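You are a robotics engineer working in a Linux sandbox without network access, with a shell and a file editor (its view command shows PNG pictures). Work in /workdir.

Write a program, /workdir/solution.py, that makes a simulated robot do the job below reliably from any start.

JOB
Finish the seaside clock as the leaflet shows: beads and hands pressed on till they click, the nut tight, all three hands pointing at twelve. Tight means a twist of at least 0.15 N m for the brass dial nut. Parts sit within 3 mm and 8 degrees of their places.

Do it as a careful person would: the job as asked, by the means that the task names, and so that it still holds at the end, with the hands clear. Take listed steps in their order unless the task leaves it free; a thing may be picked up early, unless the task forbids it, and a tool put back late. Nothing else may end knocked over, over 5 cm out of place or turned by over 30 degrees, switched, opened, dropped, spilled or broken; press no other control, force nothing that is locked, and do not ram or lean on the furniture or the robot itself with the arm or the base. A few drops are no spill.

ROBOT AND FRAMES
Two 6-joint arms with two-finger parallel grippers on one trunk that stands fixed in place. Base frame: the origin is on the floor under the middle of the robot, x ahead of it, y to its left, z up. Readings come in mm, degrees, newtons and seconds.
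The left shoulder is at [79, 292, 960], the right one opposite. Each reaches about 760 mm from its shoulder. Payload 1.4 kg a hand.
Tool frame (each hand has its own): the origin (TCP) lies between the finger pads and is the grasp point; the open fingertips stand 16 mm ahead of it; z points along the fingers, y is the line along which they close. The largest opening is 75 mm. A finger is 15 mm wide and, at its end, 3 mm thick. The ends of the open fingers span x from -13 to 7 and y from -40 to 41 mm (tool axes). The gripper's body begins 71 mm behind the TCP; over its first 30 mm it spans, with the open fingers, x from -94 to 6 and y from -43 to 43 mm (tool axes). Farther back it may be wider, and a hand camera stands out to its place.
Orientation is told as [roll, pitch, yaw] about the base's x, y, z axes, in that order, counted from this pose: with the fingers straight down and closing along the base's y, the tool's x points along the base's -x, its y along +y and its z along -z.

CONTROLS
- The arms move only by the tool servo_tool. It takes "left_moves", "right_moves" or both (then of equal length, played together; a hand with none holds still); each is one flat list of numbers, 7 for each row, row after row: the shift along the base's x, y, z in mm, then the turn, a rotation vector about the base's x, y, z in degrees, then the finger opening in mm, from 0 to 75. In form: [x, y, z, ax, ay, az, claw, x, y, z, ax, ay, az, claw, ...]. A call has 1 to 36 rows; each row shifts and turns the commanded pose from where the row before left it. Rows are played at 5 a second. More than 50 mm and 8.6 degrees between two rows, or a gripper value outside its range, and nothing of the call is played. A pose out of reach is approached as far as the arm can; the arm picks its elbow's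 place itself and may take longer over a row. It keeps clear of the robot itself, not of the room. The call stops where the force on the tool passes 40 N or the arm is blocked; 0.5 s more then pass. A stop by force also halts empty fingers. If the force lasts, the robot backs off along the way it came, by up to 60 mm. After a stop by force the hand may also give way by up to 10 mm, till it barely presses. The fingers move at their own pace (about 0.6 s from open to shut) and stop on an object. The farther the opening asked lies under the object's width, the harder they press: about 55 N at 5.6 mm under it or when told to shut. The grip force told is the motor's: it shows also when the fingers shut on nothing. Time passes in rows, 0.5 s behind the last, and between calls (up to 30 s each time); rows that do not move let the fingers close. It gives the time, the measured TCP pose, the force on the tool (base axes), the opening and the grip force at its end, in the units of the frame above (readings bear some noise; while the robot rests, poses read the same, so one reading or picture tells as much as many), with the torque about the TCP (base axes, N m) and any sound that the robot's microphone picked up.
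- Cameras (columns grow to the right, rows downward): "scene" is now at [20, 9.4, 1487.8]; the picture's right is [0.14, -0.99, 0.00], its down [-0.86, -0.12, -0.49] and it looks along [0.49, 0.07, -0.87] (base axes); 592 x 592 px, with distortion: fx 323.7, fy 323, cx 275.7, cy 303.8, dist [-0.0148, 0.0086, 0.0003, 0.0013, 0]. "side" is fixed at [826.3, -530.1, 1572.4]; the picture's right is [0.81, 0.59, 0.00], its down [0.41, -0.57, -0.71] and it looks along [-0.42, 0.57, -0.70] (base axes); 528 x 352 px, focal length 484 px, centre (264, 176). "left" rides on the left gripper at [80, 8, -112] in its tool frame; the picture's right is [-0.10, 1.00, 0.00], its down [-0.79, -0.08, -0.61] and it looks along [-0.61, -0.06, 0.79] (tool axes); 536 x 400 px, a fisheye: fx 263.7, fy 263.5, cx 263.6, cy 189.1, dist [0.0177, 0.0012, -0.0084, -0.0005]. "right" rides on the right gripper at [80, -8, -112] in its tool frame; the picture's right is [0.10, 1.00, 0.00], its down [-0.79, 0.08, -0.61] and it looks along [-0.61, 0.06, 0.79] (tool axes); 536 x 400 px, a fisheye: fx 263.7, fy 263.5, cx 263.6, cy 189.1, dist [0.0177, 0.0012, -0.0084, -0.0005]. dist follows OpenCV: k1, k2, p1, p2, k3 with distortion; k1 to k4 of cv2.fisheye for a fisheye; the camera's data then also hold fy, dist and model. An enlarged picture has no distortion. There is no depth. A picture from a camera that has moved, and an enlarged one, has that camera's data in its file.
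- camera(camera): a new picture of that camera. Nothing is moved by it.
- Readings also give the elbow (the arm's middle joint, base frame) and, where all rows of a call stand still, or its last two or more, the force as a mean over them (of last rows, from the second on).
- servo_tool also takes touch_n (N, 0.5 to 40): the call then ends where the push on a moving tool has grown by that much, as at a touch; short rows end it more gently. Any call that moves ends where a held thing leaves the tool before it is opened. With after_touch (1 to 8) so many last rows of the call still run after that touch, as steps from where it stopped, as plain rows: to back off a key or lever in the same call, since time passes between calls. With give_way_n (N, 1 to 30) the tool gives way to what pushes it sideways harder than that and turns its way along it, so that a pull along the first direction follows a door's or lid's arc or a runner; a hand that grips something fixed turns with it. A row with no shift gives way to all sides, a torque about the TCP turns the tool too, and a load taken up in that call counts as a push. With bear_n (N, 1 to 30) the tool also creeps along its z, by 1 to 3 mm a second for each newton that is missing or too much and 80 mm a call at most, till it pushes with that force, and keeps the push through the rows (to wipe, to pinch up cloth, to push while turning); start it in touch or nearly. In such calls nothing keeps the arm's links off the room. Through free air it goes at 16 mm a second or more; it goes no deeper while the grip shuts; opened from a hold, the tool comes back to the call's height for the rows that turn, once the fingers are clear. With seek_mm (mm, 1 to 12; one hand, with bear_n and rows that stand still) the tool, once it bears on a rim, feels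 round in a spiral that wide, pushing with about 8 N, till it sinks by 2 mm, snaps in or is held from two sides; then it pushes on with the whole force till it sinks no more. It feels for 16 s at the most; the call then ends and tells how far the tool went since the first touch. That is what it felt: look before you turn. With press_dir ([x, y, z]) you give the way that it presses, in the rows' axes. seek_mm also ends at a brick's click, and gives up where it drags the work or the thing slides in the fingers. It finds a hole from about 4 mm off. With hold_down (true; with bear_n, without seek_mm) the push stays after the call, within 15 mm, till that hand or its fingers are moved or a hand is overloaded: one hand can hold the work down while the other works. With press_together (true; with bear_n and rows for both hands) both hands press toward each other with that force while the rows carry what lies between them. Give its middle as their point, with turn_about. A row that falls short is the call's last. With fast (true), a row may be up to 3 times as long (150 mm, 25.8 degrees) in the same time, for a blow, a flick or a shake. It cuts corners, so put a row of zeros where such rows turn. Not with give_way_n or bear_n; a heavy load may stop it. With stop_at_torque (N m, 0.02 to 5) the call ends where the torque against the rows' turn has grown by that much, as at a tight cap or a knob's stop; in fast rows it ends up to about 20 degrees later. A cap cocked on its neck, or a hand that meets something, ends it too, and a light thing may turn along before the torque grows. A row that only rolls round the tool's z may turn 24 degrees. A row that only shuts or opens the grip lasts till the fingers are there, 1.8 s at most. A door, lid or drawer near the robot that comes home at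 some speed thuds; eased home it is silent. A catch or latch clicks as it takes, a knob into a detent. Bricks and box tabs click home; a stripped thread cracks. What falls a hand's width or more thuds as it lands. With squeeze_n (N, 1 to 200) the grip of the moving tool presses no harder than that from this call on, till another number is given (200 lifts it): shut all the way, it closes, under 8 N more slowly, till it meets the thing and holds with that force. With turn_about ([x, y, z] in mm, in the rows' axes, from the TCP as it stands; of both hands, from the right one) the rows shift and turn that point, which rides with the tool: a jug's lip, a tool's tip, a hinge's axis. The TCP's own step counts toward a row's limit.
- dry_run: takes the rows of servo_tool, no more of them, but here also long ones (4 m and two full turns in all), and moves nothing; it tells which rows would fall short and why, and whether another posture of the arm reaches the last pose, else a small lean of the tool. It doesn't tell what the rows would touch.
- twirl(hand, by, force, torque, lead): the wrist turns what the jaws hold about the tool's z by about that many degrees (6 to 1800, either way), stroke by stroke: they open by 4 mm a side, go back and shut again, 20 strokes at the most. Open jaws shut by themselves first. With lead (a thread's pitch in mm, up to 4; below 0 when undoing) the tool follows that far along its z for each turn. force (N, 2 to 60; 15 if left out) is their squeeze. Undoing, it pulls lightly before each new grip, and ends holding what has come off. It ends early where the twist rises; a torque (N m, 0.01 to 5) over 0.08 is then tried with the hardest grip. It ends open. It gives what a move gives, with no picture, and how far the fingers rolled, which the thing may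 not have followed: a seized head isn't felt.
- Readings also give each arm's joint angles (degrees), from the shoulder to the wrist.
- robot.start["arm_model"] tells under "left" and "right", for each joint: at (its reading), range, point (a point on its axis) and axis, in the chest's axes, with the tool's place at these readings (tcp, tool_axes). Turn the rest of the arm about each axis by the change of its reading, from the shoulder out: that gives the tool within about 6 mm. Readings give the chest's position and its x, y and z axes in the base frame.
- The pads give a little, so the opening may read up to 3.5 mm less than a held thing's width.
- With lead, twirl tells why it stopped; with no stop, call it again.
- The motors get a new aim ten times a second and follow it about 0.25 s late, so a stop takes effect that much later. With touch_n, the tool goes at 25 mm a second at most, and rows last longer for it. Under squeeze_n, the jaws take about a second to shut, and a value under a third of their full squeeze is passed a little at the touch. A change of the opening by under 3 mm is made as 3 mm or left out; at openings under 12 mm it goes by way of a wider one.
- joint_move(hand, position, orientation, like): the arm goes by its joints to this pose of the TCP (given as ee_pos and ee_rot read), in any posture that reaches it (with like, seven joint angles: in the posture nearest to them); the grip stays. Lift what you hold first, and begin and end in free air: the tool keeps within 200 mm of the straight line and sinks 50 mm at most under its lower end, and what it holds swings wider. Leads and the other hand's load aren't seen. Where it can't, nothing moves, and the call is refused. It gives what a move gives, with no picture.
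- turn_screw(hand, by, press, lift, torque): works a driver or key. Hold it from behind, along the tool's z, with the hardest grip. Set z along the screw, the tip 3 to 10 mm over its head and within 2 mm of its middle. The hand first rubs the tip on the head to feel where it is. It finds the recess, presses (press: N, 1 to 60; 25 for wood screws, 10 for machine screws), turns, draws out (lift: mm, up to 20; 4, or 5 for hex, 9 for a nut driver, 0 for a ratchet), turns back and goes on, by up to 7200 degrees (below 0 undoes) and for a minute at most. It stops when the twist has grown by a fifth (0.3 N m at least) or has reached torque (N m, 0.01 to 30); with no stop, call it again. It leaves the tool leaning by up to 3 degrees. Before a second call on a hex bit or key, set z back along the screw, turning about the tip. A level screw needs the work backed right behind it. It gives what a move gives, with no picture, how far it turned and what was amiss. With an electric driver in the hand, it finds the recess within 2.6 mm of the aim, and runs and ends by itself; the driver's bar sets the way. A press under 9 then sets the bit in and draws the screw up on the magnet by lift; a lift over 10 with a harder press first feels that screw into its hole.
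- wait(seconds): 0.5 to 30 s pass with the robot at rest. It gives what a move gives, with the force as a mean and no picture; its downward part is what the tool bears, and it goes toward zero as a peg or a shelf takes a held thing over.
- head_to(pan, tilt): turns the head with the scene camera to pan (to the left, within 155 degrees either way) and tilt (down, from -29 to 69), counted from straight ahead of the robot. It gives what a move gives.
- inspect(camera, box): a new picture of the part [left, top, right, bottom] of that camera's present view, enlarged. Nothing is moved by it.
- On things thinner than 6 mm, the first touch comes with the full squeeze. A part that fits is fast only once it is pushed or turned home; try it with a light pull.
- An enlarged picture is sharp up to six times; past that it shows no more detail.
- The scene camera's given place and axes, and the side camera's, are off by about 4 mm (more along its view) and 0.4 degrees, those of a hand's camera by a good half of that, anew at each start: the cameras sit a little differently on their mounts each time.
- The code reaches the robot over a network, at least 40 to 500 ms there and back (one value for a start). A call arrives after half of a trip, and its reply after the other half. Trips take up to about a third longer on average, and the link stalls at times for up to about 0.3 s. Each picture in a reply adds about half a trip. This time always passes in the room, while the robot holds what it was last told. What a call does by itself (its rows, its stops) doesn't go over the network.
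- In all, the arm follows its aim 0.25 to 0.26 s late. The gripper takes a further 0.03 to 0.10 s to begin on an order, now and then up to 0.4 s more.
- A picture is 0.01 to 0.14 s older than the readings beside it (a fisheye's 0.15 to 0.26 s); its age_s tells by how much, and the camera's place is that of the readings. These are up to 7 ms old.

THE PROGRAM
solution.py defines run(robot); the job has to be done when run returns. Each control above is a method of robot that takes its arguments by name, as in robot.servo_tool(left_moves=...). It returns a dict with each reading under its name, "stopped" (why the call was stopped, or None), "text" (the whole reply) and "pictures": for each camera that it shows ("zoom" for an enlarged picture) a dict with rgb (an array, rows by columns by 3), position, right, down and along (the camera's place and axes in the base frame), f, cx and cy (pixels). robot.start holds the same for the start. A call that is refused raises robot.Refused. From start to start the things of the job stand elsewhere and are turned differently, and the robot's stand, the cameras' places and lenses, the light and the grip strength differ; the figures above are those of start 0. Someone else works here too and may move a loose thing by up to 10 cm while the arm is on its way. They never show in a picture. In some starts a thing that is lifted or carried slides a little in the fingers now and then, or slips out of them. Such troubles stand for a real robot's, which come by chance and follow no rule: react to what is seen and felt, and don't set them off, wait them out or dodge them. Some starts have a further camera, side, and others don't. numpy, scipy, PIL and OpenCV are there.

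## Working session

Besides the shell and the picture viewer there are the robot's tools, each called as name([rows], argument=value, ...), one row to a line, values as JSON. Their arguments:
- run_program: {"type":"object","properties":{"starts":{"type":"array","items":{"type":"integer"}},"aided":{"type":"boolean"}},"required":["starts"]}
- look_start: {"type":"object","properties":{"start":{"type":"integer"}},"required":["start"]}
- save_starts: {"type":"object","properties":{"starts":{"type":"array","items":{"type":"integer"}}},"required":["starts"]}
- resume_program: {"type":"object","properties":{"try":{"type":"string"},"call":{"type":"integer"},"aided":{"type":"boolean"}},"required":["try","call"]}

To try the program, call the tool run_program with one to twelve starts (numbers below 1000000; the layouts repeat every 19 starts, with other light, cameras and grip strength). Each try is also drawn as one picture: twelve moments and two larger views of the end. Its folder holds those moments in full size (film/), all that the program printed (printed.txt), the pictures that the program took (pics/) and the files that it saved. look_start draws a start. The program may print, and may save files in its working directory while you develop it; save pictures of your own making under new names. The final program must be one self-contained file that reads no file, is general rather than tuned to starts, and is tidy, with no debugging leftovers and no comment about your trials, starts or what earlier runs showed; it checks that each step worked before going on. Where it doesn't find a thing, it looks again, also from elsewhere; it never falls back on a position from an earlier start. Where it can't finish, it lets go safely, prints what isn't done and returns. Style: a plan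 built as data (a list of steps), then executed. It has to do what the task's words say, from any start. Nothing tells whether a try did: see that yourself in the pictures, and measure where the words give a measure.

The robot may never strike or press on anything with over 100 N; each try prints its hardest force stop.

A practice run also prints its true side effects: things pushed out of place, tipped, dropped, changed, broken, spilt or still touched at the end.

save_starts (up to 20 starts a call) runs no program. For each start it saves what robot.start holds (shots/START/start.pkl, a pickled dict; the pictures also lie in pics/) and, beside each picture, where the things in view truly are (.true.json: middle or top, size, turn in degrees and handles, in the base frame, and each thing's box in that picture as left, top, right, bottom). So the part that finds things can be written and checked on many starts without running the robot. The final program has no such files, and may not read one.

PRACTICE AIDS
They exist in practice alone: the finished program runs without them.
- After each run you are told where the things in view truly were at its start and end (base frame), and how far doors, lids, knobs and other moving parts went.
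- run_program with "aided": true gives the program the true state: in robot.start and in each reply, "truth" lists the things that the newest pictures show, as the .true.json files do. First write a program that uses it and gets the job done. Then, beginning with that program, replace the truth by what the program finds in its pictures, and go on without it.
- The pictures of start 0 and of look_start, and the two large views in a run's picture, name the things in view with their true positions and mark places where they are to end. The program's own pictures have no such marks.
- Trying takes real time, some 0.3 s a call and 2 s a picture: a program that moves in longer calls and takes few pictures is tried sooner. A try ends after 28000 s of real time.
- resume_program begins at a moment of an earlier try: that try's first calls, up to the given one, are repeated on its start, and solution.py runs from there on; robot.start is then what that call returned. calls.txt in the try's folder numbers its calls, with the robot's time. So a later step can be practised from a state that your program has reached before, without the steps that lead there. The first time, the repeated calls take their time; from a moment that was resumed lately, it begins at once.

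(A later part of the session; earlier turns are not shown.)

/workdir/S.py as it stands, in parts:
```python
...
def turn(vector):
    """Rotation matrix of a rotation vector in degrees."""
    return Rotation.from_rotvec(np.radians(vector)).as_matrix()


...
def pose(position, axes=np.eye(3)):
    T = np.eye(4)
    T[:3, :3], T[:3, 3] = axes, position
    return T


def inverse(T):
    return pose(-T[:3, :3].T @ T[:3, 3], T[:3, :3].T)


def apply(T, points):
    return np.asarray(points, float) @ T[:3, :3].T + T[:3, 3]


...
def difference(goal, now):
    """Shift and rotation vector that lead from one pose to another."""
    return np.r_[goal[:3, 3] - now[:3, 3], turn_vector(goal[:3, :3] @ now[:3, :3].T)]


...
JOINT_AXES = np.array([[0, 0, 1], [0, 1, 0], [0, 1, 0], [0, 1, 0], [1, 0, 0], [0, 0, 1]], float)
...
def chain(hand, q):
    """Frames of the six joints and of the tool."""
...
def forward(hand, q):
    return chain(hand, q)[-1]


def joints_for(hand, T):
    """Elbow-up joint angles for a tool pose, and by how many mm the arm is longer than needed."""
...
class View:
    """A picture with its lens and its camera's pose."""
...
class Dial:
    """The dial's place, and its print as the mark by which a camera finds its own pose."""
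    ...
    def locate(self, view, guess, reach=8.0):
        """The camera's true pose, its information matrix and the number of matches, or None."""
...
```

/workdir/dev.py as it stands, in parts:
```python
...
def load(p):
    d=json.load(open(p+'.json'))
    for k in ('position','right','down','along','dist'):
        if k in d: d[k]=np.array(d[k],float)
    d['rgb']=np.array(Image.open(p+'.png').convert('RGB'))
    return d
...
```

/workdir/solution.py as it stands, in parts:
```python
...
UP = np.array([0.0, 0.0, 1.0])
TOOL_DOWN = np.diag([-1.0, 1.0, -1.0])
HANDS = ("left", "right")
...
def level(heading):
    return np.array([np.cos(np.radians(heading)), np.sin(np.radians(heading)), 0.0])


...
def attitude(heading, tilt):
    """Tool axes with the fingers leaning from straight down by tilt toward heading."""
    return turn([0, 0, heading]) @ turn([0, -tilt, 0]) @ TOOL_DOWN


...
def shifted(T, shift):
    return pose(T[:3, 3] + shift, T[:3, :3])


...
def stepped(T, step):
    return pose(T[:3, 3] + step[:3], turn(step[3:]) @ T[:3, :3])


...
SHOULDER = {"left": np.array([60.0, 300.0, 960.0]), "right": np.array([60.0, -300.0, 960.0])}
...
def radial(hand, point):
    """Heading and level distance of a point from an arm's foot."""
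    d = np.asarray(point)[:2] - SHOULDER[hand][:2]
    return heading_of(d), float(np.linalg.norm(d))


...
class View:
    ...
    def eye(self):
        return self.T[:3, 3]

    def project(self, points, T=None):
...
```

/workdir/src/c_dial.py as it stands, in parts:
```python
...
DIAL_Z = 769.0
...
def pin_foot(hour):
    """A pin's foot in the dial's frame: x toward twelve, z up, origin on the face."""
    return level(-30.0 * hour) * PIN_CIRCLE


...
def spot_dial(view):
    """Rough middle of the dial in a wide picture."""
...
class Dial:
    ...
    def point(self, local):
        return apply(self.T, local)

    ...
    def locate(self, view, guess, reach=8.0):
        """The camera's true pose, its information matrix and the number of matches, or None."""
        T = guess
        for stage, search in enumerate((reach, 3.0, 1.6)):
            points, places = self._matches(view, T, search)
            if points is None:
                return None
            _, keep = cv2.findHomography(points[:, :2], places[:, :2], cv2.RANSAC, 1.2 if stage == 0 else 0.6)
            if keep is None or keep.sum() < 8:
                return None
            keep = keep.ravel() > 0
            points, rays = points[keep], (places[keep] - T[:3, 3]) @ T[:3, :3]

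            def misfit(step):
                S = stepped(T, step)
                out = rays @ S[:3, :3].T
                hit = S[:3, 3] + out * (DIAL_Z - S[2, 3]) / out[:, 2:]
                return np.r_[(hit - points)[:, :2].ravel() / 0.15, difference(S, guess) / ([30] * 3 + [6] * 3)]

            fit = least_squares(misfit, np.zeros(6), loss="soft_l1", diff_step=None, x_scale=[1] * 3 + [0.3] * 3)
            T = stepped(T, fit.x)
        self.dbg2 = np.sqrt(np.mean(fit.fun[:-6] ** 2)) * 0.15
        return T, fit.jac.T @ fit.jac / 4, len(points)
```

```bash
cd /workdir; cat > t2.py <<'E'
from dev import *
import S
from scipy.optimize import least_squares
np.set_printoptions(suppress=True,linewidth=200)
def grav(h,q):
    F=S.chain(h,q); coms=[(2,S.apply(F[1],[0,0,132]),1.4),(3,S.apply(F[2],[120,0,50]),1.0),(4,S.apply(F[3],[0,0,-50]),.45),(5,S.apply(F[4],[0,0,-20]),.4),(6,S.apply(F[5],[5,0,-80]),.7)]
    tau=np.zeros(6)
    for j in range(6):
        ax=F[j][:3,:3]@S.JOINT_AXES[j]
        for k,c,m in coms:
            if k>j: tau[j]+=ax@np.cross(c-F[j][:3,3],[0,0,-9.81*m])/1000
    return tau
for i in (0,4,15):
    res=pickle.load(open(f'cal{i}.pkl','rb'))
    for h in S.HANDS:
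        R=[r for r in res if r[0]==h]
        if len(R)<8: continue
        Q=np.array([S.joints_for(h,r[1])[0] for r in R]); QC=np.array([S.joints_for(h,r[4])[0] for r in R]); G=np.array([grav(h,q) for q in Q])
        M=S.inverse(R[0][1])@R[0][6]
        sg=np.sign(QC-Q-np.median(QC-Q,0))
        for mode in range(4):
            def f(x):
                o=[]
                for r,q,g,s in zip(R,Q,G,sg):
                    qq=q+x[:6]+(mode>=1)*x[6:12]*g+(mode>=2)*x[12:18]*np.tanh(g/0.05)+(mode>=3)*x[30:36]*s
                    T=S.forward(h,qq); T=S.pose(T[:3,3]+x[18:21],T[:3,:3]); T=T@S.pose(x[24:27],S.turn(x[27:30]))
                    d=S.difference(r[2],T); o.append(d/[.3,.3,.3,.1,.1,.1])
                return np.r_[np.ravel(o),x/([3]*6+[1]*12+[6]*6+[2]*3+[.3]*3+[.5]*6)]
            s=least_squares(f,np.zeros(36)); e=s.fun[:-36].reshape(-1,6)*[.3,.3,.3,.1,.1,.1]
            print(i,h,mode,len(R),'rms',e.std(0).round(2))
            if mode>=1: print('     off',s.x[:6].round(2),'flex',s.x[6:12].round(2),'sgn',s.x[12:18].round(2),'base',s.x[18:21].round(1),'cam',s.x[24:30].round(1),s.x[30:].round(2) if mode==3 else '')
        print('   q-cmd mean',(Q-QC).mean(0).round(2),'sd',(Q-QC).std(0).round(2))
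E
python3 t2.py
python3 - <<'E'
from dev import *
L=pickle.load(open(f'runs/004_start15/log.pkl','rb'))
import S
D=S.Dial(S.View(L['log'][0]['pic']),L['D'])
for k,e in enumerate(L['log'][1:-3:3]):
    v=S.View(e['pic']);o=D.locate(v,v.T,22)
    if o is None:
        o=D.locate(v,v.T,40); print(k,e['cam'],None if o is None else (S.difference(o[0],v.T).round(1),o[2]))
E
```

```text
0 left 0 38 rms [4.03 7.34 2.71 3.24 0.29 3.25]
0 left 1 38 rms [4.39 8.12 3.88 2.58 0.86 2.58]
     off [-0.98  6.45  1.26  2.62  1.94  0.35] flex [ -0.    -0.29  -1.56  -2.   -42.53  -0.13] sgn [ 0.  0. -0.  0.  0. -0.] base [  6.    9.  -45.5] cam [ 20.9   0.7 -42.6  -0.6   3.3  -0. ] 
0 left 2 38 rms [4.73 8.69 3.99 2.26 0.85 2.35]
     off [-1.58  5.4   0.93  3.94  1.73  0.86] flex [  0.    -0.28  -1.62  -2.39 -59.51  -0.15] sgn [ 0.    0.6   0.1   0.38  2.58 -2.91] base [  6.3  11.2 -52.1] cam [ 17.8   2.3 -44.2  -0.7   2.8  -0. ] 
0 left 3 38 rms [4.7  8.66 4.   2.26 0.86 2.34]
     off [-1.65  5.3   0.64  4.05  1.84  0.94] flex [ -0.    -0.26  -1.57  -1.93 -59.45  -0.15] sgn [ 0.    0.59  0.07  0.21  2.59 -2.95] base [  6.5  11.9 -52.4] cam [ 17.4   1.9 -43.9  -0.6   2.7  -0. ] [ 0.   -0.03 -0.01  0.2  -0.02  0.14]
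   q-cmd mean [ 0.07  0.01  0.2  -0.03  0.04  0.02] sd [0.23 0.63 0.6  0.34 0.3  0.28]
0 right 0 38 rms [0.82 0.67 0.69 0.12 0.08 0.17]
0 right 1 38 rms [0.83 0.65 0.67 0.1  0.08 0.17]
     off [ 0.74 -0.26  2.1  -1.7  -2.09  0.67] flex [ 0.    0.02 -0.25  0.5  -0.03 -0.01] sgn [ 0.  0. -0.  0.  0. -0.] base [-1.1  2.4 -1.9] cam [ 5.5  0.6 -1.6  0.2 -0.2 -0. ] 
0 right 2 38 rms [0.82 0.66 0.67 0.11 0.08 0.16]
     off [ 0.7  -0.24  1.98 -1.44 -2.09  0.7 ] flex [ 0.    0.02 -0.26  0.5  -0.66 -0.01] sgn [ 0.   -0.03  0.22 -0.2   0.13 -0.19] base [-1.2  2.7 -1.8] cam [ 5.2  0.6 -1.6  0.2 -0.3 -0. ] 
0 right 3 38 rms [0.65 0.54 0.66 0.1  0.08 0.14]
     off [ 0.74  0.    1.55 -1.39 -2.08  0.67] flex [ 0.    0.01 -0.19  0.39 -0.3  -0.01] sgn [ 0.    0.    0.17 -0.18  0.11 -0.16] base [-1.5  2.  -1.6] cam [ 4.4  0.3 -2.   0.2 -0.4 -0. ] [-0.08 -0.02 -0.01 -0.   -0.02 -0.01]
   q-cmd mean [ 0.11  0.03 -0.    0.06 -0.07 -0.03] sd [0.16 0.84 0.59 0.41 0.27 0.31]
4 left 0 38 rms [0.7  0.88 1.02 0.13 0.11 0.17]
4 left 1 38 rms [0.66 0.91 0.93 0.12 0.07 0.17]
     off [ 0.46 -0.9   3.03 -0.56 -1.8  -2.88] flex [-0.    0.05 -0.43  0.78  0.29  0.  ] sgn [-0.  0.  0. -0.  0. -0.] base [11.4  9.2 -3.9] cam [ 4.8 -0.5 -4.5 -0.1 -0.2  0. ] 
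4 left 2 38 rms [0.65 0.89 0.93 0.12 0.07 0.18]
     off [ 0.43 -0.8   2.71 -0.51 -1.78 -2.86] flex [-0.    0.05 -0.43  0.74 -0.38  0.  ] sgn [ 0.   -0.09  0.3   0.08  0.17  0.02] base [11.5  9.3 -3.9] cam [ 4.4 -0.6 -4.5 -0.1 -0.3  0. ] 
4 left 3 38 rms [0.52 0.57 0.92 0.12 0.08 0.12]
     off [ 0.45 -0.46  2.08 -0.49 -1.75 -2.88] flex [-0.    0.04 -0.33  0.64 -0.02 -0.  ] sgn [-0.   -0.05  0.23  0.05  0.15 -0.01] base [10.2  9.5 -4.2] cam [ 3.8 -0.3 -5.2 -0.1 -0.3  0. ] [-0.12 -0.04 -0.02  0.01 -0.   -0.  ]
   q-cmd mean [ 0.06 -0.06  0.29 -0.12 -0.13 -0.05] sd [0.25 0.7  0.57 0.43 0.29 0.38]
4 right 0 38 rms [0.79 1.   0.86 0.12 0.09 0.17]
4 right 1 38 rms [0.75 0.93 0.83 0.12 0.08 0.16]
     off [-0.82 -2.14  3.   -0.04  0.97  2.11] flex [ 0.    0.09 -0.43  0.85  1.69  0.02] sgn [-0. -0.  0. -0.  0.  0.] base [ 7.1 11.4 -9.6] cam [ 1.5  2.3  2.1 -0.1 -0.3 -0.1] 
4 right 2 38 rms [0.73 0.91 0.83 0.12 0.09 0.15]
     off [-0.85 -1.86  2.78  0.34  0.92  2.14] flex [-0.    0.09 -0.44  0.87 -0.25  0.02] sgn [ 0.   -0.21  0.31 -0.29  0.3   0.43] base [ 7.  11.6 -9. ] cam [ 0.9  2.4  2.3 -0.1 -0.5 -0.1] 
4 right 3 38 rms [0.44 0.53 0.78 0.1  0.06 0.12]
     off [-0.77 -1.31  2.29  0.13  0.91  2.06] flex [ 0.    0.07 -0.38  0.72  0.99  0.01] sgn [ 0.   -0.15  0.25 -0.23  0.19  0.28] base [ 6.7 10.3 -7.9] cam [ 1.1  2.6  1.4 -0.1 -0.5 -0.1] [-0.13 -0.04 -0.01  0.   -0.04 -0.02]
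   q-cmd mean [ 0.09 -0.12  0.22 -0.07  0.07 -0.03] sd [0.2  0.77 0.55 0.37 0.29 0.32]
15 left 0 22 rms [5.   4.83 4.5  3.15 1.22 2.06]
15 left 1 22 rms [5.08 4.86 4.49 3.08 1.23 2.04]
     off [-2.06 -5.16 -1.44  2.66  1.38  2.21] flex [-0.    0.12  0.57  0.89 12.4   0.06] sgn [-0.  0. -0. -0. -0. -0.] base [  9.   16.3 -18.7] cam [-6.6  2.8 12.3  0.8  1.8 -0.1] 
15 left 2 22 rms [5.13 4.87 4.49 3.07 1.23 2.03]
     off [-2.18 -5.06 -1.15  3.13  1.4   2.34] flex [-0.    0.14  0.57  1.04  1.73  0.05] sgn [-0.   -0.57 -0.13 -0.01  1.11  1.09] base [ 10.   15.9 -18.2] cam [-8.4  3.2 13.8  0.7  1.3 -0.1] 
15 left 3 22 rms [4.76 4.28 4.43 3.07 1.21 2.02]
     off [-2.57 -3.27 -2.47  1.27  1.57  2.68] flex [0.   0.07 0.91 0.52 1.68 0.06] sgn [ 0.   -0.37 -0.27 -0.01  0.9   1.18] base [ 8.9 19.  -8.7] cam [-6.1  4.3 13.4  0.9  1.8 -0.1] [-0.36 -0.14  0.04  0.14 -0.19 -0.63]
   q-cmd mean [-0.02 -0.03  0.25 -0.31 -0.09  0.05] sd [0.2  0.79 0.55 0.42 0.27 0.29]
15 right 0 38 rms [1.13 1.1  0.51 0.24 0.22 0.32]
15 right 1 38 rms [1.03 1.04 0.53 0.2  0.18 0.31]
     off [-0.46 -1.47  1.6   0.14  0.16 -1.17] flex [-0.    0.1  -0.05  0.97  3.46  0.  ] sgn [ 0.  0.  0.  0. -0. -0.] base [-3.1  4.8 -0.3] cam [-4.3  1.   6.8  0.  -0.4 -0. ] 
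15 right 2 38 rms [1.03 1.04 0.52 0.19 0.18 0.31]
     off [-0.51 -1.05  1.2  -0.16  0.15 -1.12] flex [0.   0.09 0.03 0.64 2.41 0.  ] sgn [ 0.   -0.12  0.13  0.14  0.12  0.09] base [-3.4  4.9  1.2] cam [-4.3  1.2  6.7  0.  -0.4 -0. ] 
15 right 3 38 rms [0.6  0.7  0.5  0.15 0.17 0.22]
     off [-0.76 -0.61  0.63 -0.58  0.24 -0.89] flex [ 0.    0.06  0.13  0.29  2.05 -0.  ] sgn [-0.   -0.07  0.07  0.27 -0.05 -0.05] base [-5.   5.2  2. ] cam [-3.1  1.5  6.2  0.  -0.1 -0. ] [-0.19 -0.03  0.   -0.07 -0.06 -0.14]
   q-cmd mean [ 0.08 -0.05  0.3  -0.12  0.13 -0.02] sd [0.21 0.62 0.5  0.33 0.27 0.35]
3 left (array([-4.8,  7.7, -6.6,  1.7,  2. ,  1. ]), 287)
5 left (array([-0.9, 13. , -5.6,  2.6,  1. ,  1. ]), 269)
7 left (array([-1.8, 11.1, -5.2,  2.8,  1.6,  1.2]), 300)
10 left (array([-2.4, 11. , -6.2,  2.4,  1.5,  0.1]), 299)
```

```bash
cd /workdir; python3 - <<'E'
from dev import *
import S
np.set_printoptions(suppress=True,linewidth=200)
L=pickle.load(open(f'runs/004_start0/log.pkl','rb'))
D=S.Dial(S.View(L['log'][0]['pic']),L['D'])
for k,e in enumerate(L['log'][1:39]):
    v=S.View(e['pic']);o=D.locate(v,v.T,22); h=e['cam']
    Mi=S.inverse(L['mount'][h]); q=S.joints_for(h,v.T@Mi)[0]; qt=S.joints_for(h,o[0]@Mi)[0];qc=S.joints_for(h,e['cmd'][h])[0]
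    print(k,q.round(1),'true-q',(qt-q).round(2),'cmd-q',(qc-q).round(1),o[2],round(D.dbg2,2))
E
```

```text
0 [ -8.4  20.7 109.3  47.5   0.4   8. ] true-q [-0.03  1.95 -1.7   2.22  2.16 -0.2 ] cmd-q [ 0.1  1.2 -1.3  0.4 -0.1 -0. ] 234 0.06
1 [-21.3  32.7  88.7  56.7   0.1   5.8] true-q [ 0.31  2.16 -2.57  2.97  2.35 -0.52] cmd-q [ 0.1  0.4 -0.  -0.1  0.  -0.6] 290 0.05
2 [-37.9  19.3 109.4  52.4   0.1 -25.6] true-q [ 0.71  2.11 -1.7   2.17  2.83 -0.88] cmd-q [-0.3 -0.9  0.4 -0.1  0.2 -0.2] 222 0.06
3 [-30.3   6.  130.3   7.1   6.6   9. ] true-q [ 0.38  2.21 -1.03  1.65  1.85 -0.92] cmd-q [-0.  -0.8  0.7 -0.6  0.6  0.3] 307 0.05
4 [-20.3   5.2 134.6   2.4  -4.5  -6.3] true-q [ 0.19  2.53 -1.33  1.73  2.1  -0.58] cmd-q [ 0.2 -0.6  0.4 -0.1 -0.6 -0.3] 304 0.06
5 [-19.5   6.  133.3   2.7  -5.5  -6.9] true-q [ 0.15  2.39 -1.36  1.89  2.1  -0.55] cmd-q [-0.   0.4 -0.3 -0.1 -0.1 -0.1] 306 0.06
6 [-19.7   5.5 134.4   2.7  -5.5  -7. ] true-q [ 0.31  2.54 -1.31  1.7   2.12 -0.54] cmd-q [-0.4 -0.9  0.6 -0.4  0.3  0.4] 306 0.07
7 [-18.3   4.7 135.1   2.7  -6.3  -7.9] true-q [ 0.1   2.52 -1.3   1.72  2.14 -0.49] cmd-q [-0.1 -0.7  0.6 -0.3  0.1 -0. ] 304 0.08
8 [-19.6   4.7 135.1   2.6  -5.7  -7. ] true-q [ 0.49  2.48 -1.33  1.78  2.   -0.64] cmd-q [-0.5 -0.1 -0.1 -0.3  0.5  0.4] 305 0.06
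9 [-34.9   5.6 122.1  35.8   8.5  27. ] true-q [ 0.65  1.75 -0.83  1.67  2.31 -1.01] cmd-q [-0.3  0.3 -0.4  0.1  0.3  0.4] 297 0.06
10 [-12.5   3.  128.8  17.5  -2.6  -4.8] true-q [-0.09  2.33 -1.12  1.6   2.19 -0.25] cmd-q [ 0.  -0.3  0.4 -0.4 -0.3  0.1] 305 0.07
11 [-20.6  -5.7 134.5  21.3  -4.2  -7. ] true-q [ 0.58  2.44 -0.75  1.12  2.15 -0.7 ] cmd-q [-0.6 -0.6  0.6  0.1  0.  -0.2] 304 0.06
12 [-11.3  34.   89.9  59.8  -1.6  25.7] true-q [-0.39  2.   -2.32  2.58  2.33 -0.2 ] cmd-q [ 0.2  0.5 -0.5  0.3 -0.4  0.4] 265 0.05
13 [-28.5   3.  126.5  20.6  -2.9  -5.3] true-q [ 0.71  2.24 -1.03  1.71  2.17 -0.9 ] cmd-q [-0.1 -0.4  0.1 -0.3 -0.5 -0.5] 308 0.05
14 [-28.1   3.9 125.3  20.4  -3.3  -6. ] true-q [ 0.27  1.93 -0.99  1.89  2.21 -0.81] cmd-q [ 0.3  0.4 -0.6 -0.  -0.5 -0.4] 308 0.05
15 [-28.5   3.4 126.2  20.6  -3.2  -5.8] true-q [ 0.75  2.23 -1.02  1.73  2.12 -0.98] cmd-q [-0.1 -0.8  0.4 -0.3 -0.2  0. ] 309 0.05
16 [-27.3   2.3 127.2  20.6  -3.7  -6.7] true-q [ 0.34  2.32 -1.03  1.65  2.21 -0.85] cmd-q [ 0.2 -0.6  0.3 -0.3 -0.5 -0.3] 309 0.05
17 [-28.4   2.4 127.2  20.6  -3.4  -5.9] true-q [ 0.75  2.23 -1.05  1.76  2.05 -0.98] cmd-q [-0.2  0.3 -0.7 -0.3  0.   0.1] 309 0.05
18 [-32.   30.9  90.8  58.4  -0.3  -8.4] true-q [ 0.61  2.12 -2.35  2.76  2.54 -0.79] cmd-q [-0.2  1.1 -1.   0.4  0.4 -0.3] 281 0.06
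19 [-33.8  -4.7 133.9  27.1  -5.3 -12.1] true-q [ 1.06  2.39 -0.99  1.52  2.37 -1.3 ] cmd-q [-0.4 -0.5  0.2 -0.3 -0.2 -0. ] 287 0.07
20 [-25.1   1.4 126.2  23.3   1.3   2.3] true-q [ 0.29  2.08 -0.94  1.62  2.   -0.81] cmd-q [ 0.1  0.5 -0.7 -0.3  0.2  0.3] 307 0.05
21 [-13.3  15.1 108.9  46.2  -0.3  -2.5] true-q [-0.14  2.   -1.49  2.09  2.25 -0.32] cmd-q [ 0.   0.8 -1.2  0.5 -0.1 -0. ] 274 0.05
22 [-38.4  13.4 119.2  45.5  -0.8 -18.8] true-q [ 1.01  2.09 -1.46  2.1   2.78 -1.21] cmd-q [-0.3 -0.1 -0.3  0.2  0.  -0.3] 181 0.05
23 [-37.9  13.7 118.2  45.6  -0.8 -19.8] true-q [ 0.6   1.97 -1.45  2.09  2.79 -1.13] cmd-q [ 0.2  0.9 -1.1  0.5 -0.  -0.3] 192 0.06
24 [-38.4  13.8 118.9  45.4  -0.8 -19.3] true-q [ 1.02  2.07 -1.48  2.12  2.76 -1.29] cmd-q [-0.3 -0.5 -0.   0.3  0.   0.2] 176 0.07
25 [-37.7  12.5 120.3  45.4  -0.8 -20. ] true-q [ 0.61  2.19 -1.52  2.07  2.82 -1.14] cmd-q [ 0.3 -0.3 -0.1  0.  -0.  -0.3] 175 0.06
26 [-38.4  12.6 119.8  45.3  -0.8 -19.2] true-q [ 1.    2.06 -1.48  2.08  2.77 -1.26] cmd-q [-0.2  0.7 -0.9  0.4  0.   0.2] 183 0.06
27 [-20.3  20.6  98.8  47.8   0.6   3.2] true-q [ 0.05  1.93 -1.66  2.4   2.15 -0.61] cmd-q [ 0.1  0.8 -1.1  0.6  0.2  0.4] 312 0.05
28 [-27.3  41.7  70.1  74.6   0.3   0.6] true-q [ 0.5   2.63 -3.54  3.33  2.52 -0.65] cmd-q [-0.3  1.  -1.3  0.6 -0.4 -0.2] 284 0.05
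29 [-20.5  55.4  51.6  79.8  -3.6  29.6] true-q [-0.22  4.28 -6.98  5.4   2.55 -0.24] cmd-q [ 0.2  0.5  0.  -0.1 -0.5  0.3] 308 0.06
30 [-29.5   9.6 124.7  15.4  -2.9  -5. ] true-q [ 0.6   2.33 -1.52  2.3   2.17 -0.86] cmd-q [-0.3 -0.7  0.5 -0.5 -0.3 -0.3] 308 0.05
31 [ -7.1   3.3 125.1  38.6   0.8   3.5] true-q [-0.36  2.15 -0.91  1.33  2.08 -0.12] cmd-q [ 0.2 -0.2 -0.7  0.3  0.1  0.2] 240 0.05
32 [ -6.9   4.4 123.1  38.6   0.7   3.5] true-q [-0.36  2.09 -1.09  1.6   2.09 -0.11] cmd-q [ 0.2  0.6 -0.8  0.5  0.1  0. ] 260 0.06
33 [ -6.9   3.8 124.1  38.7   0.7   3.5] true-q [-0.35  2.16 -1.02  1.5   2.1  -0.13] cmd-q [-0.  -0.6  0.2  0.2  0.2  0.2] 251 0.05
34 [ -5.2   3.4 124.3  38.7   0.7   2.2] true-q [-0.38  2.09 -0.96  1.47  2.11 -0.05] cmd-q [ 0.1 -0.5  0.3  0.1 -0.2 -0.3] 242 0.06
35 [ -6.5   3.4 124.3  38.7   0.8   3.4] true-q [ 0.    2.05 -0.99  1.54  2.08 -0.17] cmd-q [-0.4 -0.3 -0.   0.2  0.1  0.3] 243 0.06
36 [-15.8 -23.4 147.3  24.6 -24.1 -33.4] true-q [ 30.06  32.65 -18.46  30.34 -28.93 -59.78] cmd-q [ 0.  -0.6  0.4 -0.2 -0.3 -0.3] 9 0.36
37 [-26.4  27.9  92.   53.7  -0.5  -2.1] true-q [ 0.46  2.07 -2.17  2.79  2.36 -0.73] cmd-q [ 0.   0.4 -0.6  0.5  0.3 -0.1] 303 0.05
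```

```bash
cd /workdir; python3 - <<'E'
from dev import *
import S
np.set_printoptions(suppress=True,linewidth=200)
def jac(h,q):
    F=S.chain(h,q);p=F[6][:3,3]
    return np.array([np.r_[np.cross(F[j][:3,:3]@S.JOINT_AXES[j],p-F[j][:3,3])/1000,F[j][:3,:3]@S.JOINT_AXES[j]] for j in range(6)]).T
for i in (0,4,15):
  L=pickle.load(open(f'runs/004_start{i}/log.pkl','rb'))
  for h in S.HANDS:
    A=[];B=[]
    for e in L['log'][1:-3]:
        if e['cam']!=h: continue
        r=e['r'];T=S.pose(r[h+'_ee_pos'],Rot.from_euler('xyz',r[h+'_ee_rot'],degrees=True).as_matrix()@S.TOOL_DOWN)
        q=S.joints_for(h,T)[0];qc=S.joints_for(h,e['cmd'][h])[0]
        A.append(qc-q);B.append(-jac(h,q).T@np.r_[r[h+'_force'],r[h+'_wrist_torque']])
    A=np.array(A);B=np.array(B)
    k=[np.polyfit(A[:,j],B[:,j],1) for j in range(6)]
    print(i,h,'Nm/deg',np.array([x[0] for x in k]).round(2),'bias',np.array([x[1] for x in k]).round(2),'res',np.array([(B[:,j]-np.polyval(k[j],A[:,j])).std() for j in range(6)]).round(2),'corr',np.array([np.corrcoef(A[:,j],B[:,j])[0,1] for j in range(6)]).round(2))
    print('    off p10',np.percentile(A,10,axis=0).round(2),'p90',np.percentile(A,90,axis=0).round(2))
E
```

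```text
0 left Nm/deg [ 0.57 -0.59  1.9  -1.4   0.01  0.11] bias [ 0.07 -0.1   0.39  0.02 -0.01  0.01] res [0.23 0.31 0.98 0.91 0.12 0.07] corr [ 0.55 -0.78  0.78 -0.5   0.03  0.41]
    off p10 [-0.43 -0.76 -1.18 -0.36 -0.37 -0.48] p90 [0.23 0.93 0.52 0.53 0.4  0.3 ]
0 right Nm/deg [ 1.33 -1.02  2.78 -2.43 -0.05  0.23] bias [ 0.15 -0.24 -0.06 -0.31 -0.01 -0.01] res [0.33 0.49 1.4  1.62 0.12 0.12] corr [ 0.55 -0.87  0.79 -0.55 -0.11  0.54]
    off p10 [-0.31 -1.21 -1.   -0.47 -0.31 -0.28] p90 [0.11 0.95 0.7  0.71 0.39 0.51]
4 left Nm/deg [ 0.73 -0.51  1.99 -1.22 -0.03  0.14] bias [-0.01 -0.22  0.55  0.06 -0.02  0.01] res [0.23 0.43 1.11 1.03 0.13 0.07] corr [ 0.62 -0.63  0.72 -0.45 -0.07  0.58]
    off p10 [-0.34 -0.71 -1.14 -0.39 -0.3  -0.42] p90 [0.31 1.01 0.46 0.71 0.34 0.49]
4 right Nm/deg [ 0.68 -0.95  2.72 -2.51  0.01  0.19] bias [ 0.12 -0.3  -0.21 -0.54  0.02 -0.  ] res [0.31 0.57 1.38 1.39 0.12 0.13] corr [ 0.42 -0.8   0.75 -0.56  0.01  0.42]
    off p10 [-0.39 -0.97 -0.89 -0.41 -0.36 -0.41] p90 [0.13 1.04 0.69 0.53 0.43 0.37]
15 left Nm/deg [ 1.13 -0.74  2.67 -2.32 -0.03  0.16] bias [ 0.01 -0.27 -0.04 -0.11  0.01  0.01] res [0.21 0.41 1.13 0.97 0.13 0.06] corr [ 0.74 -0.78  0.77 -0.69 -0.07  0.62]
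    off p10 [-0.26 -0.92 -0.79 -0.42 -0.26 -0.41] p90 [0.25 0.84 0.54 0.57 0.33 0.25]
15 right Nm/deg [ 0.76 -0.74  2.27 -0.78  0.02  0.21] bias [ 0.13 -0.07  0.27 -0.21  0.02 -0.01] res [0.27 0.37 1.22 1.19 0.15 0.09] corr [ 0.51 -0.77  0.67 -0.2   0.04  0.63]
    off p10 [-0.36 -0.68 -0.96 -0.27 -0.36 -0.31] p90 [0.17 0.71 0.42 0.55 0.26 0.53]
```

```bash
cd /workdir; python3 - <<'E'
from dev import *
import S
np.set_printoptions(suppress=True,linewidth=200)
def jac(h,q):
    F=S.chain(h,q);p=F[6][:3,3]
    return np.array([np.r_[np.cross(F[j][:3,:3]@S.JOINT_AXES[j],p-F[j][:3,3])/1000,F[j][:3,:3]@S.JOINT_AXES[j]] for j in range(6)]).T
for i in (0,4,15):
  L=pickle.load(open(f'runs/004_start{i}/log.pkl','rb'))
  for h in S.HANDS:
    A=[];B=[]
    for e in L['log'][1:-3]:
        if e['cam']!=h: continue
        r=e['r'];T=S.pose(r[h+'_ee_pos'],Rot.from_euler('xyz',r[h+'_ee_rot'],degrees=True).as_matrix()@S.TOOL_DOWN)
        q=S.joints_for(h,T)[0];qc=S.joints_for(h,e['cmd'][h])[0]
        Ji=-np.linalg.inv(jac(h,q).T)
        A.append(np.c_[Ji*(qc-q),Ji]);B.append(np.r_[r[h+'_force'],r[h+'_wrist_torque']])
    A=np.array(A);B=np.array(B)
    for sl in (slice(0,3),slice(3,6)):
        a=A[:,sl].reshape(-1,12);b=B[:,sl].ravel(); x=np.linalg.lstsq(a,b,rcond=1e-3)[0]
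        print(i,h,x[:6].round(2),x[6:].round(2),'res',(a@x-b).std().round(2),'of',b.std().round(2))
E
```

```text
0 left [ 0.56  1.25  0.17  0.55 -0.3  -0.04] [-0.28  1.01  1.04  1.02 -0.24 -0.28] res 1.57 of 2.77
0 left [-0.01  0.06 -0.06  0.1   0.06  0.08] [-0.15 -0.03 -0.03  0.   -0.09  0.01] res 0.04 of 0.05
0 right [ 1.27  1.24  0.14 -0.07 -0.54  0.11] [-1.04  0.   -0.17 -0.14 -0.27 -1.24] res 2.21 of 4.84
0 right [ 0.18  0.02 -0.01  0.03  0.07  0.11] [ 0.    0.06  0.02 -0.01 -0.01 -0.02] res 0.03 of 0.05
4 left [0.75 1.02 0.21 0.02 0.07 0.07] [-1.12 -0.1   0.15  0.21  0.07 -1.22] res 1.99 of 3.0
4 left [-0.08  0.05 -0.04  0.04  0.05  0.1 ] [-0.01  0.11 -0.01 -0.06 -0.01  0.01] res 0.04 of 0.05
4 right [ 0.69  1.33  0.17 -0.14 -1.04  0.21] [6.59 0.22 0.13 0.2  1.93 6.21] res 2.13 of 4.18
4 right [-0.04  0.02  0.01  0.    0.09  0.07] [-0.03  0.19  0.1  -0.01 -0.01 -0.  ] res 0.04 of 0.05
15 left [ 1.07  1.38  0.04  0.4   1.27 -0.28] [ 0.87 -0.86 -1.05 -1.1   0.03  0.89] res 1.88 of 3.52
15 left [ 0.03  0.04 -0.04  0.1   0.06  0.13] [-0.16  0.1   0.11  0.05 -0.07  0.02] res 0.03 of 0.05
15 right [ 0.98  1.35  0.38 -0.28  0.23 -0.13] [-4.93 -0.03 -0.1  -0.03 -0.83 -5.12] res 1.81 of 3.1
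15 right [-0.09  0.08 -0.06  0.06  0.09  0.13] [ 0.17  0.03 -0.01 -0.02  0.09 -0.03] res 0.03 of 0.05
```

```bash
cd /workdir; sed -i 's/if keep is None or keep.sum() < 8:/if keep is None or keep.sum() < 18:/' src/c_dial.py; cat > src/e_arm.py <<'E'

# ------------------------------------------------------------------- arms

class Trouble(Exception):
    """A step went otherwise than planned."""


def jacobian(hand, q, point):
    """mm and degrees that a tool point moves for each degree of each joint."""
    frames = chain(hand, q)
    at = apply(frames[-1], point)
    axes = [F[:3, :3] @ a for F, a in zip(frames, JOINT_AXES)]
    return np.array([np.r_[np.radians(np.cross(a, at - F[:3, 3])), a] for a, F in zip(axes, frames)]).T


class Link:
    """The robot and its newest readings."""

    def __init__(self, robot):
        self.robot, self.readings = robot, robot.start
        self.lenses = {name: View(p) for name, p in robot.start["pictures"].items()}

    def call(self, control, **arguments):
        self.readings = getattr(self.robot, control)(**arguments)
        return self.readings

    def wide(self, camera):
        return View(self.robot.camera(camera=camera)["pictures"][camera])

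    def enlarge(self, camera, T, point, radius):
        """An enlarged picture of a ball round a point, from a camera whose pose is T."""
        lens = self.lenses[camera]
        h, w = lens.rgb.shape[:2]
        half = np.clip(lens.f[0] * np.arctan(radius / np.linalg.norm(point - T[:3, 3])), 30, 135)
        u, v = np.clip(lens.project(point, T), half, [w - half, h - half])
        box = [int(u - half), int(v - half), int(u + half), int(v + half)]
        return View(self.robot.inspect(camera=camera, box=box)["pictures"]["zoom"])


class Arm:
    """One arm: where it truly is, learnt from pictures of the dial, and how to get it somewhere."""

    PLAY = np.array([0.2, 0.03, 0.0, 0.0, 0.05, 0.05])
    STICTION = np.array([0.25, 0.75, 0.65, 0.4, 0.3, 0.35])
    # joint offsets, shift of the foot, shift and turn of the hand, sag of the shoulder
    SPREAD = np.array([2.0] * 6 + [6.0] * 3 + [2.0] * 3 + [0.3] * 3 + [0.5])

    def __init__(self, link, hand):
        self.link, self.hand = link, hand
        self.q = joints_for(hand, self._read())[0]
        self.links, self.slack, self.stiction = self.q.copy(), np.zeros(6), self.STICTION.copy()
        self.mount = inverse(self._read()) @ link.lenses[hand].T
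        self.claw = min(self.reading("grip_width"), 75.0)
        self.errors, self.sightings, self.last_miss = np.zeros(len(self.SPREAD)), [], None

    def reading(self, name):
        return self.link.readings[f"{self.hand}_{name}"]

    def _read(self):
        R = Rotation.from_euler("xyz", self.reading("ee_rot"), degrees=True).as_matrix()
        return pose(self.reading("ee_pos"), R @ TOOL_DOWN)

    def _model(self, q, errors):
        sag = np.array([0, errors[15] * np.sin(np.radians(q[1])), 0, 0, 0, 0])
        T = forward(self.hand, q + errors[:6] + sag) @ pose(errors[9:12], turn(errors[12:15]))
        return shifted(T, errors[6:9])

    def tool_at(self, q):
        T = self._model(q, self.errors)
        if self.last_miss is None:
            return T
        where, miss = self.last_miss
        return stepped(T, miss * np.exp(-np.sum((T[:3, 3] - where) ** 2) / 150.0 ** 2))

    @property
    def tool(self):
        return self.tool_at(self.links)

    @property
    def camera(self):
        return self.tool @ self.mount

    def joints_to(self, goal):
        """The joint readings at which the tool truly has this pose, and the spare length of the arm."""
        aim = goal
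        for _ in range(4):
            q, spare = joints_for(self.hand, aim)
            aim = (goal @ inverse(self.tool_at(q))) @ forward(self.hand, q)
        return joints_for(self.hand, aim)

    def learn(self, camera, information):
        """Take in a true pose of the hand's camera."""
        self.sightings = self.sightings[-40:] + [(self.links.copy(), camera @ inverse(self.mount))]
        scale = np.array([0.7] * 3 + [0.15] * 3)

        def misfit(errors):
            rows = [difference(T, self._model(q, errors)) / scale for q, T in self.sightings]
            return np.concatenate(rows + [errors / self.SPREAD])

        if len(self.sightings) < 8 or len(self.sightings) % 4 == 0 or len(self.sightings) > 40:
            self.errors = least_squares(misfit, self.errors, loss="soft_l1", x_scale=self.SPREAD, max_nfev=6).x
        q, T = self.sightings[-1]
        self.last_miss = T[:3, 3], difference(T, self._model(q, self.errors))

    def look(self, point, radius):
        view = self.link.enlarge(self.hand, self.camera, point, radius)
        view.T = self.camera
        return view

    def sight(self, dial, view=None, reach=8.0):
        """Find the hand's true pose from the dial's print."""
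        view = view or self.look(dial.point([0, 0, 0]), 100 + reach)
        found = dial.locate(view, self.camera, reach)
        if found is None:
            return False
        view.T = found[0]
        self.learn(*found[:2])
        return True

    # Motion. The motors trail their command by the stiction, and the links trail the motors by the play.

    def note(self, commanded=None):
        """Follow the readings after a call that changed the joints' command by so much."""
        q = joints_for(self.hand, self._read())[0]
        moved, self.q = q - self.q, q
        self.links = np.clip(self.links, q - self.PLAY, q + self.PLAY)
        slipped = np.abs(moved) > 0.06
        if commanded is None:
            self.slack = np.where(slipped, np.sign(moved) * self.stiction, 0.0)
            return
        reversed_ = slipped & (moved * self.slack < -0.7 * np.abs(moved) * self.stiction)
        band = np.clip(np.abs(commanded - moved) / 2, 0.4 * self.STICTION, 1.8 * self.STICTION)
        self.stiction += 0.3 * reversed_ * (band - self.stiction)
        stuck = np.clip(self.slack + commanded - moved, -self.stiction, self.stiction)
        self.slack = np.where(slipped, np.sign(moved) * self.stiction, stuck)

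    def play(self, steps, **options):
        rows = [float(x) for step in steps for x in (*step, self.claw)]
        return self.link.call("servo_tool", **{f"{self.hand}_moves": rows}, **options)

    def _take_up(self, change, share):
        way = np.sign(change)
        play = np.where(way == 0, 0, way * self.PLAY - (self.q - self.links))
        return play + way * np.maximum(share * self.stiction - way * self.slack, 0)

    def drive(self, change, share=1.0, speed=30.0, rest=1, **options):
        """Turn the links by so much, with the tool on a straight line."""
        start = self.q + self.slack
        lead = self._take_up(change, share)
        first, last = forward(self.hand, start + lead), forward(self.hand, start + lead + change)
        whole = difference(last, first)
        count = int(max(1, np.ceil(np.linalg.norm(whole[:3]) / speed), np.ceil(np.linalg.norm(whole[3:]) / 6.0)))
        poses = [forward(self.hand, start)] + [stepped(first, whole * (k + 1) / count) for k in range(count)]
        steps = [difference(b, a) for a, b in zip(poses, poses[1:])] + [np.zeros(6)] * rest
        for k in range(0, len(steps), 36):
            reply = self.play(steps[k:k + 36], **options)
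            short = [f"{key}: {value}" for key, value in reply.items() if "out of reach" in key]
            if reply["stopped"] or short:
                self.note()
                return reply["stopped"] or short[0]
        self.note(lead + change)
        return None

    def move(self, goal, **options):
        change = self.joints_to(goal)[0] - self.links
        stop = self.drive(np.where(np.abs(change) > 0.05, change, 0.0), **options)
        if stop:
            raise Trouble(f"the {self.hand} arm was stopped: {stop}")

    def settle(self, goal, point, within=0.4, height=0.6, tries=8):
        """Bring a tool point to its place in the goal pose, stirring as few joints as will do."""
        weights = 1 / np.array([within, within, height, 1.2, 1.2, 1.2])
        for attempt in range(tries + 1):
            now = self.tool
            miss = np.r_[apply(goal, point) - apply(now, point), difference(goal, now)[3:]] * weights
            if max(np.hypot(*miss[:2]), abs(miss[2]), np.linalg.norm(miss[3:])) < 1:
                return True
            if attempt == tries:
                return False
            J = jacobian(self.hand, self.links, point) * weights[:, None]
            best = np.inf, None
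            for mask in range(1, 64):
                used = [j for j in range(6) if mask >> j & 1]
                change = np.zeros(6)
                change[used] = np.linalg.solve(J[:, used].T @ J[:, used] + 0.5 * np.eye(len(used)), J[:, used].T @ miss)
                doubt = (change != 0) * 0.05 + 0.2 * np.abs(self._take_up(change, 1.0))
                cost = np.sum((miss - J @ change) ** 2) + np.sum((J * doubt) ** 2)
                if cost < best[0]:
                    best = cost, change
            stop = self.drive(best[1], share=0.8, rest=0)
            if stop:
                raise Trouble(f"the {self.hand} arm was stopped: {stop}")

    def grip(self, opening, rows=1, **options):
        """Set the fingers; gives the opening that they reach."""
        self.claw = float(opening)
        self.play([np.zeros(6)] * rows, **options)
        self.note(np.zeros(6))
        return self.reading("grip_width")

E
cat > src/x_exp.py <<'E'
import pickle
np.set_printoptions(suppress=True,linewidth=200)
LOG=[]
def show(a,tag=''):
    r=a.link.readings;h=a.hand
    print(tag,r['time_s'],r[h+'_ee_pos'],r[h+'_ee_rot'],'F',r[h+'_force'],'g',r[h+'_grip_width'],r[h+'_grasp_force'],r['stopped'] or '',[ (k,v) for k,v in r.items() if not any(x in k for x in ('_ee_','_force','torque','grip_w','joint angles','joints allow','elbow','chest','head pan','time_s','stopped','text','pictures','truth','arm_model'))] or '')
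def keep(tag,v,a=None,**k):
    LOG.append(dict(tag=tag,view=dict(v.__dict__),tool=a.tool if a else None,hand=a.hand if a else None,truth=(a.link.readings.get('truth') if a else None),**k))
def dump(): pickle.dump(LOG,open('log.pkl','wb'))
def at(point,local,R): return pose(np.asarray(point)-R@local,R)
def park(a):
    h=a.hand; y=10 if h=='left' else -10
    a.move(pose(np.r_[(SHOULDER[h]+level(y)*240)[:2],930],attitude(y,10)))
def setup(robot):
    link=Link(robot); arms={h:Arm(link,h) for h in HANDS}
    for a in arms.values(): park(a)
    v=link.wide('scene'); D=spot_dial(v); sv=link.enlarge('scene',v.T,D,115); dial=Dial(sv,D); keep('dial',sv,T=dial.T)
    D=dial.T[:3,3]
    for a in arms.values():
        y,r=radial(a.hand,D)
        for rr,z,t,dy in ((min(r-20,480),110,15,0),(max(r-230,270),100,25,0),(min(r-40,430),90,10,25)):
            P=SHOULDER[a.hand]+level(y)*rr; P[2]=DIAL_Z+z
            a.move(pose(P,attitude(y+dy*(1 if a.hand=='left' else -1),t))); T0=a.tool
            ok=a.sight(dial,reach=12 if a.sightings else 40); print(a.hand,ok,difference(a.tool,T0).round(1))
        park(a)
    return link,arms,dial
E
cat src/[a-e]_*.py src/x_exp.py > solution.py; cat >> solution.py <<'E'
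def run(robot):
  try:
    link,arms,dial=setup(robot)
    truth={}
    for t in robot.start['truth']: truth.setdefault(t['name'],[]).append(t)
    G=np.array([2,0,16.])
    for a in arms.values():
        v=a.look(apply(a.tool,G),50); keep('tips75',v,a)
        a.grip(30); v=a.look(apply(a.tool,G),25); keep('tips30',v,a,w=a.reading('grip_width'))
    a=arms['right']
    for n in ('red','pink','white','yellow'):
      for t in sorted(truth[n+' flower bead'],key=lambda t:t['centre'][2])[:2]:
        P=np.array(t['centre']); y,r=radial('right',P)
        a.move(at(P+UP*22,G,attitude(y,np.clip((r-400)/5,10,35)))); keep(n,a.look(P,28),a,t=t)
        a.move(shifted(a.tool,UP*30))
    park(a); a=arms['left']; a.grip(50)
    L=[truth[n][0]['centre'] for n in ('brass dial nut','white dial collar','hour hand','minute hand')]+[dial.point([20,164,-6])]
    for P,n,rad in zip(L,('nut','collar','hour','minute','second'),(28,32,50,50,50)):
        P=np.array(P); y,r=radial('left',P)
        a.move(at(P+UP*30,G,attitude(y,np.clip((r-400)/5,10,35)))); keep(n,a.look(P,rad),a)
        a.move(shifted(a.tool,UP*30))
    a.grip(0)
    for hour in (0,4,6,9,None):
        P=dial.point(pin_foot(hour) if hour is not None else [0,0,25]); y,r=radial('left',P)
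        goal=at(P+UP*25,G,attitude(y,np.clip((r-400)/5.5,10,37)))
        a.move(shifted(goal,UP*30)); a.move(goal); T0=a.tool
        v=a.look(dial.point(pin_foot(hour)*.5 if hour is not None else [0,0,0]),80); ok=a.sight(dial,v); keep('sight',v,a); print(hour,ok,'model miss',difference(a.tool,T0).round(1),'goal miss',difference(goal,a.tool).round(1))
        t0=link.readings['time_s']; ok=a.settle(goal,G); T0=a.tool
        v=a.look(dial.point(pin_foot(hour)*.5 if hour is not None else [0,0,0]),80); a.sight(dial,v)
        print('  settle',ok,round(link.readings['time_s']-t0,1),'model miss',difference(a.tool,T0).round(1),'goal miss',(apply(goal,G)-apply(a.tool,G)).round(1),a.stiction.round(2))
        keep('pin',a.look(P,22),a)
        a.move(shifted(a.tool,UP*30))
    for tilt,mode in ((10,'bear'),(32,'bear'),(32,'rows')):
        P=dial.point([25,35,0]); y,r=radial('left',P); goal=at(P+UP*6,G,attitude(y,tilt))
        a.move(shifted(goal,UP*50)); a.move(goal); a.sight(dial); a.settle(goal,G); print(mode,tilt,r); T0=a.tool; q0=a.q
        for n in (4,8,15,25):
            if mode=='bear': a.play([np.zeros(6)]*6,bear_n=n,press_dir=[0,0,-1])
            else: a.play([[0,0,-3,0,0,0]]*3+[np.zeros(6)]*3)
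            a.note(); show(a,n); c=dial.locate(a.look(dial.T[:3,3],100),a.camera); T=c[0]@inverse(a.mount)
            print('    true tip',(apply(T,G)-P).round(1),difference(T,T0)[3:].round(1),'read tip',(apply(a.tool,G)-P).round(1),'dq',(a.q-q0).round(1))
        a.play([[0,0,10,0,0,0]]*6); a.note(); show(a,'up')
    print(link.readings['text'])
  finally: dump()
E
```

```text
(no output)
```

run_program(starts=[0], aided=true)

```text
start 0: the program ran to its end; ended at 224 s after 175 calls; force stops 0; side effects: none; picture: runs/005_start0/film.png
truly, at the start (base frame, mm): white dial collar middle [273.0, 404.0, 761.0], turned -82.0 degrees; red flower bead middle [407.0, -160.0, 757.0], turned -82.0 degrees; pink flower bead middle [355.0, -27.0, 757.0], turned -65.0 degrees; white flower bead middle [456.0, -44.0, 757.0], turned -82.0 degrees; yellow flower bead middle [302.0, -253.0, 746.0], turned 39.0 degrees; white flower bead middle [392.0, -53.0, 757.0], turned -82.0 degrees; pink flower bead middle [505.0, -87.0, 757.0], turned -175.0 degrees; yellow flower bead middle [522.0, -8.0, 757.0], turned 152.0 degrees; pink flower bead middle [385.0, -119.0, 757.0], turned 171.0 degrees; white flower bead middle [319.0, -129.0, 757.0], turned -80.0 degrees; yellow flower bead middle [286.0, -76.0, 757.0], turned 147.0 degrees; white flower bead middle [451.0, -212.0, 746.0], turned 70.0 degrees; pink flower bead middle [385.0, 0.0, 757.0], turned -82.0 degrees; brass dial nut middle [257.0, 253.0, 755.0], turned 163.0 degrees; hour hand middle [382.0, 444.0, 762.0], turned -82.0 degrees; minute hand middle [402.0, 381.0, 762.0], turned -82.0 degrees
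truly, at the end (base frame, mm): white dial collar middle [273.0, 404.0, 761.0], turned -82.0 degrees; red flower bead middle [407.0, -160.0, 757.0], turned -82.0 degrees; pink flower bead middle [355.0, -27.0, 757.0], turned -65.0 degrees; white flower bead middle [457.0, -44.0, 757.0], turned -82.0 degrees; yellow flower bead middle [302.0, -253.0, 746.0], turned 39.0 degrees; white flower bead middle [392.0, -53.0, 757.0], turned -82.0 degrees; pink flower bead middle [505.0, -87.0, 757.0], turned -175.0 degrees; yellow flower bead middle [522.0, -8.0, 757.0], turned 152.0 degrees; pink flower bead middle [385.0, -119.0, 757.0], turned 171.0 degrees; white flower bead middle [319.0, -129.0, 757.0], turned -80.0 degrees; yellow flower bead middle [286.0, -76.0, 757.0], turned 147.0 degrees; white flower bead middle [451.0, -212.0, 746.0], turned 70.0 degrees; pink flower bead middle [385.0, 0.0, 757.0], turned -82.0 degrees; brass dial nut middle [258.0, 253.0, 755.0], turned 163.0 degrees; hour hand middle [383.0, 444.0, 762.0], turned -82.0 degrees; minute hand middle [402.0, 381.0, 762.0], turned -82.0 degrees
24]), ('right_mean force', [2.25, -0.38, 0.11])]
    true tip [0.1 0.  2.4] [-0.  -0.2 -0. ] read tip [ 0.2 -0.2  0.9] dq [-0.1  0.9  0.4 -1.4 -0.  -0. ]
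25 198.3 [428.0, 184.6, 792.7] [-2.3, -35.0, -15.9] F [-12.4, 2.5, 25.6] g 0.0 42.0  [('left_mean force', [-10.92, 3.39, 25.61]), ('right_mean force', [2.14, 0.08, 0.27])]
    true tip [0.1 0.  2.4] [-0.1 -0.4  0. ] read tip [ 0.6  0.1 -0.3] dq [-0.1  1.1  0.6 -2.   0.1  0.1]
up 201.2 [421.3, 185.6, 818.3] [-2.3, -33.5, -16.1] F [-0.4, 1.1, -2.1] g 0.0 42.4  
rows 32 389.3000901823785
4 212.0 [428.0, 186.1, 794.9] [-3.2, -33.7, -15.7] F [-4.8, 0.1, 6.7] g 0.0 42.1  [('left_mean force', [-4.19, 0.29, 6.6]), ('right_mean force', [2.1, 0.19, 0.24])]
    true tip [-0.7  0.4  2.4] [ 0.1  0.3 -0. ] read tip [-0.5  0.7  2. ] dq [ 0.1  0.6  0.1 -0.4 -0.1 -0.1]
8 214.9 [428.0, 185.8, 794.1] [-3.2, -33.7, -15.7] F [-7.4, 1.8, 14.3] g 0.0 42.3  [('left_mean force', [-7.89, 2.5, 14.54]), ('right_mean force', [2.49, -0.36, 0.2])]
    true tip [-0.7  0.4  2.4] [ 0.1  0.3 -0. ] read tip [-0.4  0.6  1.2] dq [ 0.   0.8  0.1 -0.6 -0.1 -0. ]
15 217.7 [428.1, 186.0, 793.1] [-3.2, -33.7, -15.7] F [-10.3, 2.9, 22.3] g 0.0 42.2  [('left_mean force', [-11.02, 2.46, 22.74]), ('right_mean force', [1.96, -0.03, 0.09])]
    true tip [-0.7  0.4  2.4] [0.1 0.2 0. ] read tip [-0.4  0.6  0.2] dq [ 0.1  1.   0.2 -0.9 -0.1 -0. ]
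25 220.5 [428.4, 185.7, 792.3] [-3.3, -33.7, -15.7] F [-14.4, 3.9, 30.0] g 0.0 42.2  [('left_mean force', [-14.22, 4.17, 30.75]), ('right_mean force', [2.17, -0.28, 0.18])]
    true tip [-0.7  0.4  2.3] [-0.   0.2  0. ] read tip [-0.1  0.2 -0.6] dq [ 0.1  1.2  0.1 -1.  -0.2 -0.1]
up 223.4 [426.2, 186.1, 816.5] [-3.1, -33.0, -15.8] F [3.9, 0.1, -3.3] g 0.0 42.0  
time_s: 223.4
left_ee_pos: [426.2, 186.1, 816.5]
left_ee_rot: [-3.1, -33.0, -15.8]
left_force: [3.9, 0.1, -3.3]
left_wrist_torque: [-0.03, 0.03, -0.03]
left_grip_width: 0.0
left_grasp_force: 42.0
left_joint angles: [15.9, 18.2, 0.0, 127.7, 1.2, 86.9, 0.1]
left_elbow: [157.9, 271.9, 1211.0]
right_ee_pos: [298.8, -339.9, 937.9]
right_ee_rot: [2.3, -9.5, -12.4]
right_force: [2.8, -0.5, 1.0]
right_wrist_torque: [0.0, 0.01, -0.05]
right_grip_width: 29.8
right_grasp_force: 0.1
right_joint angles: [-11.1, -5.1, 0.0, 118.2, 57.3, 87.9, 1.2]
right_elbow: [56.7, -299.0, 1222.9]
left joints allow a turn about the tool's z of: [120.0, -120.0]
chest position: [0.1, -0.0, 959.9]
chest axes: [[1.0, 0.0, 0.0], [0.0, 1.0, 0.0], [0.0, 0.0, 1.0]]
head pan, tilt: [8.1, 60.6]
```

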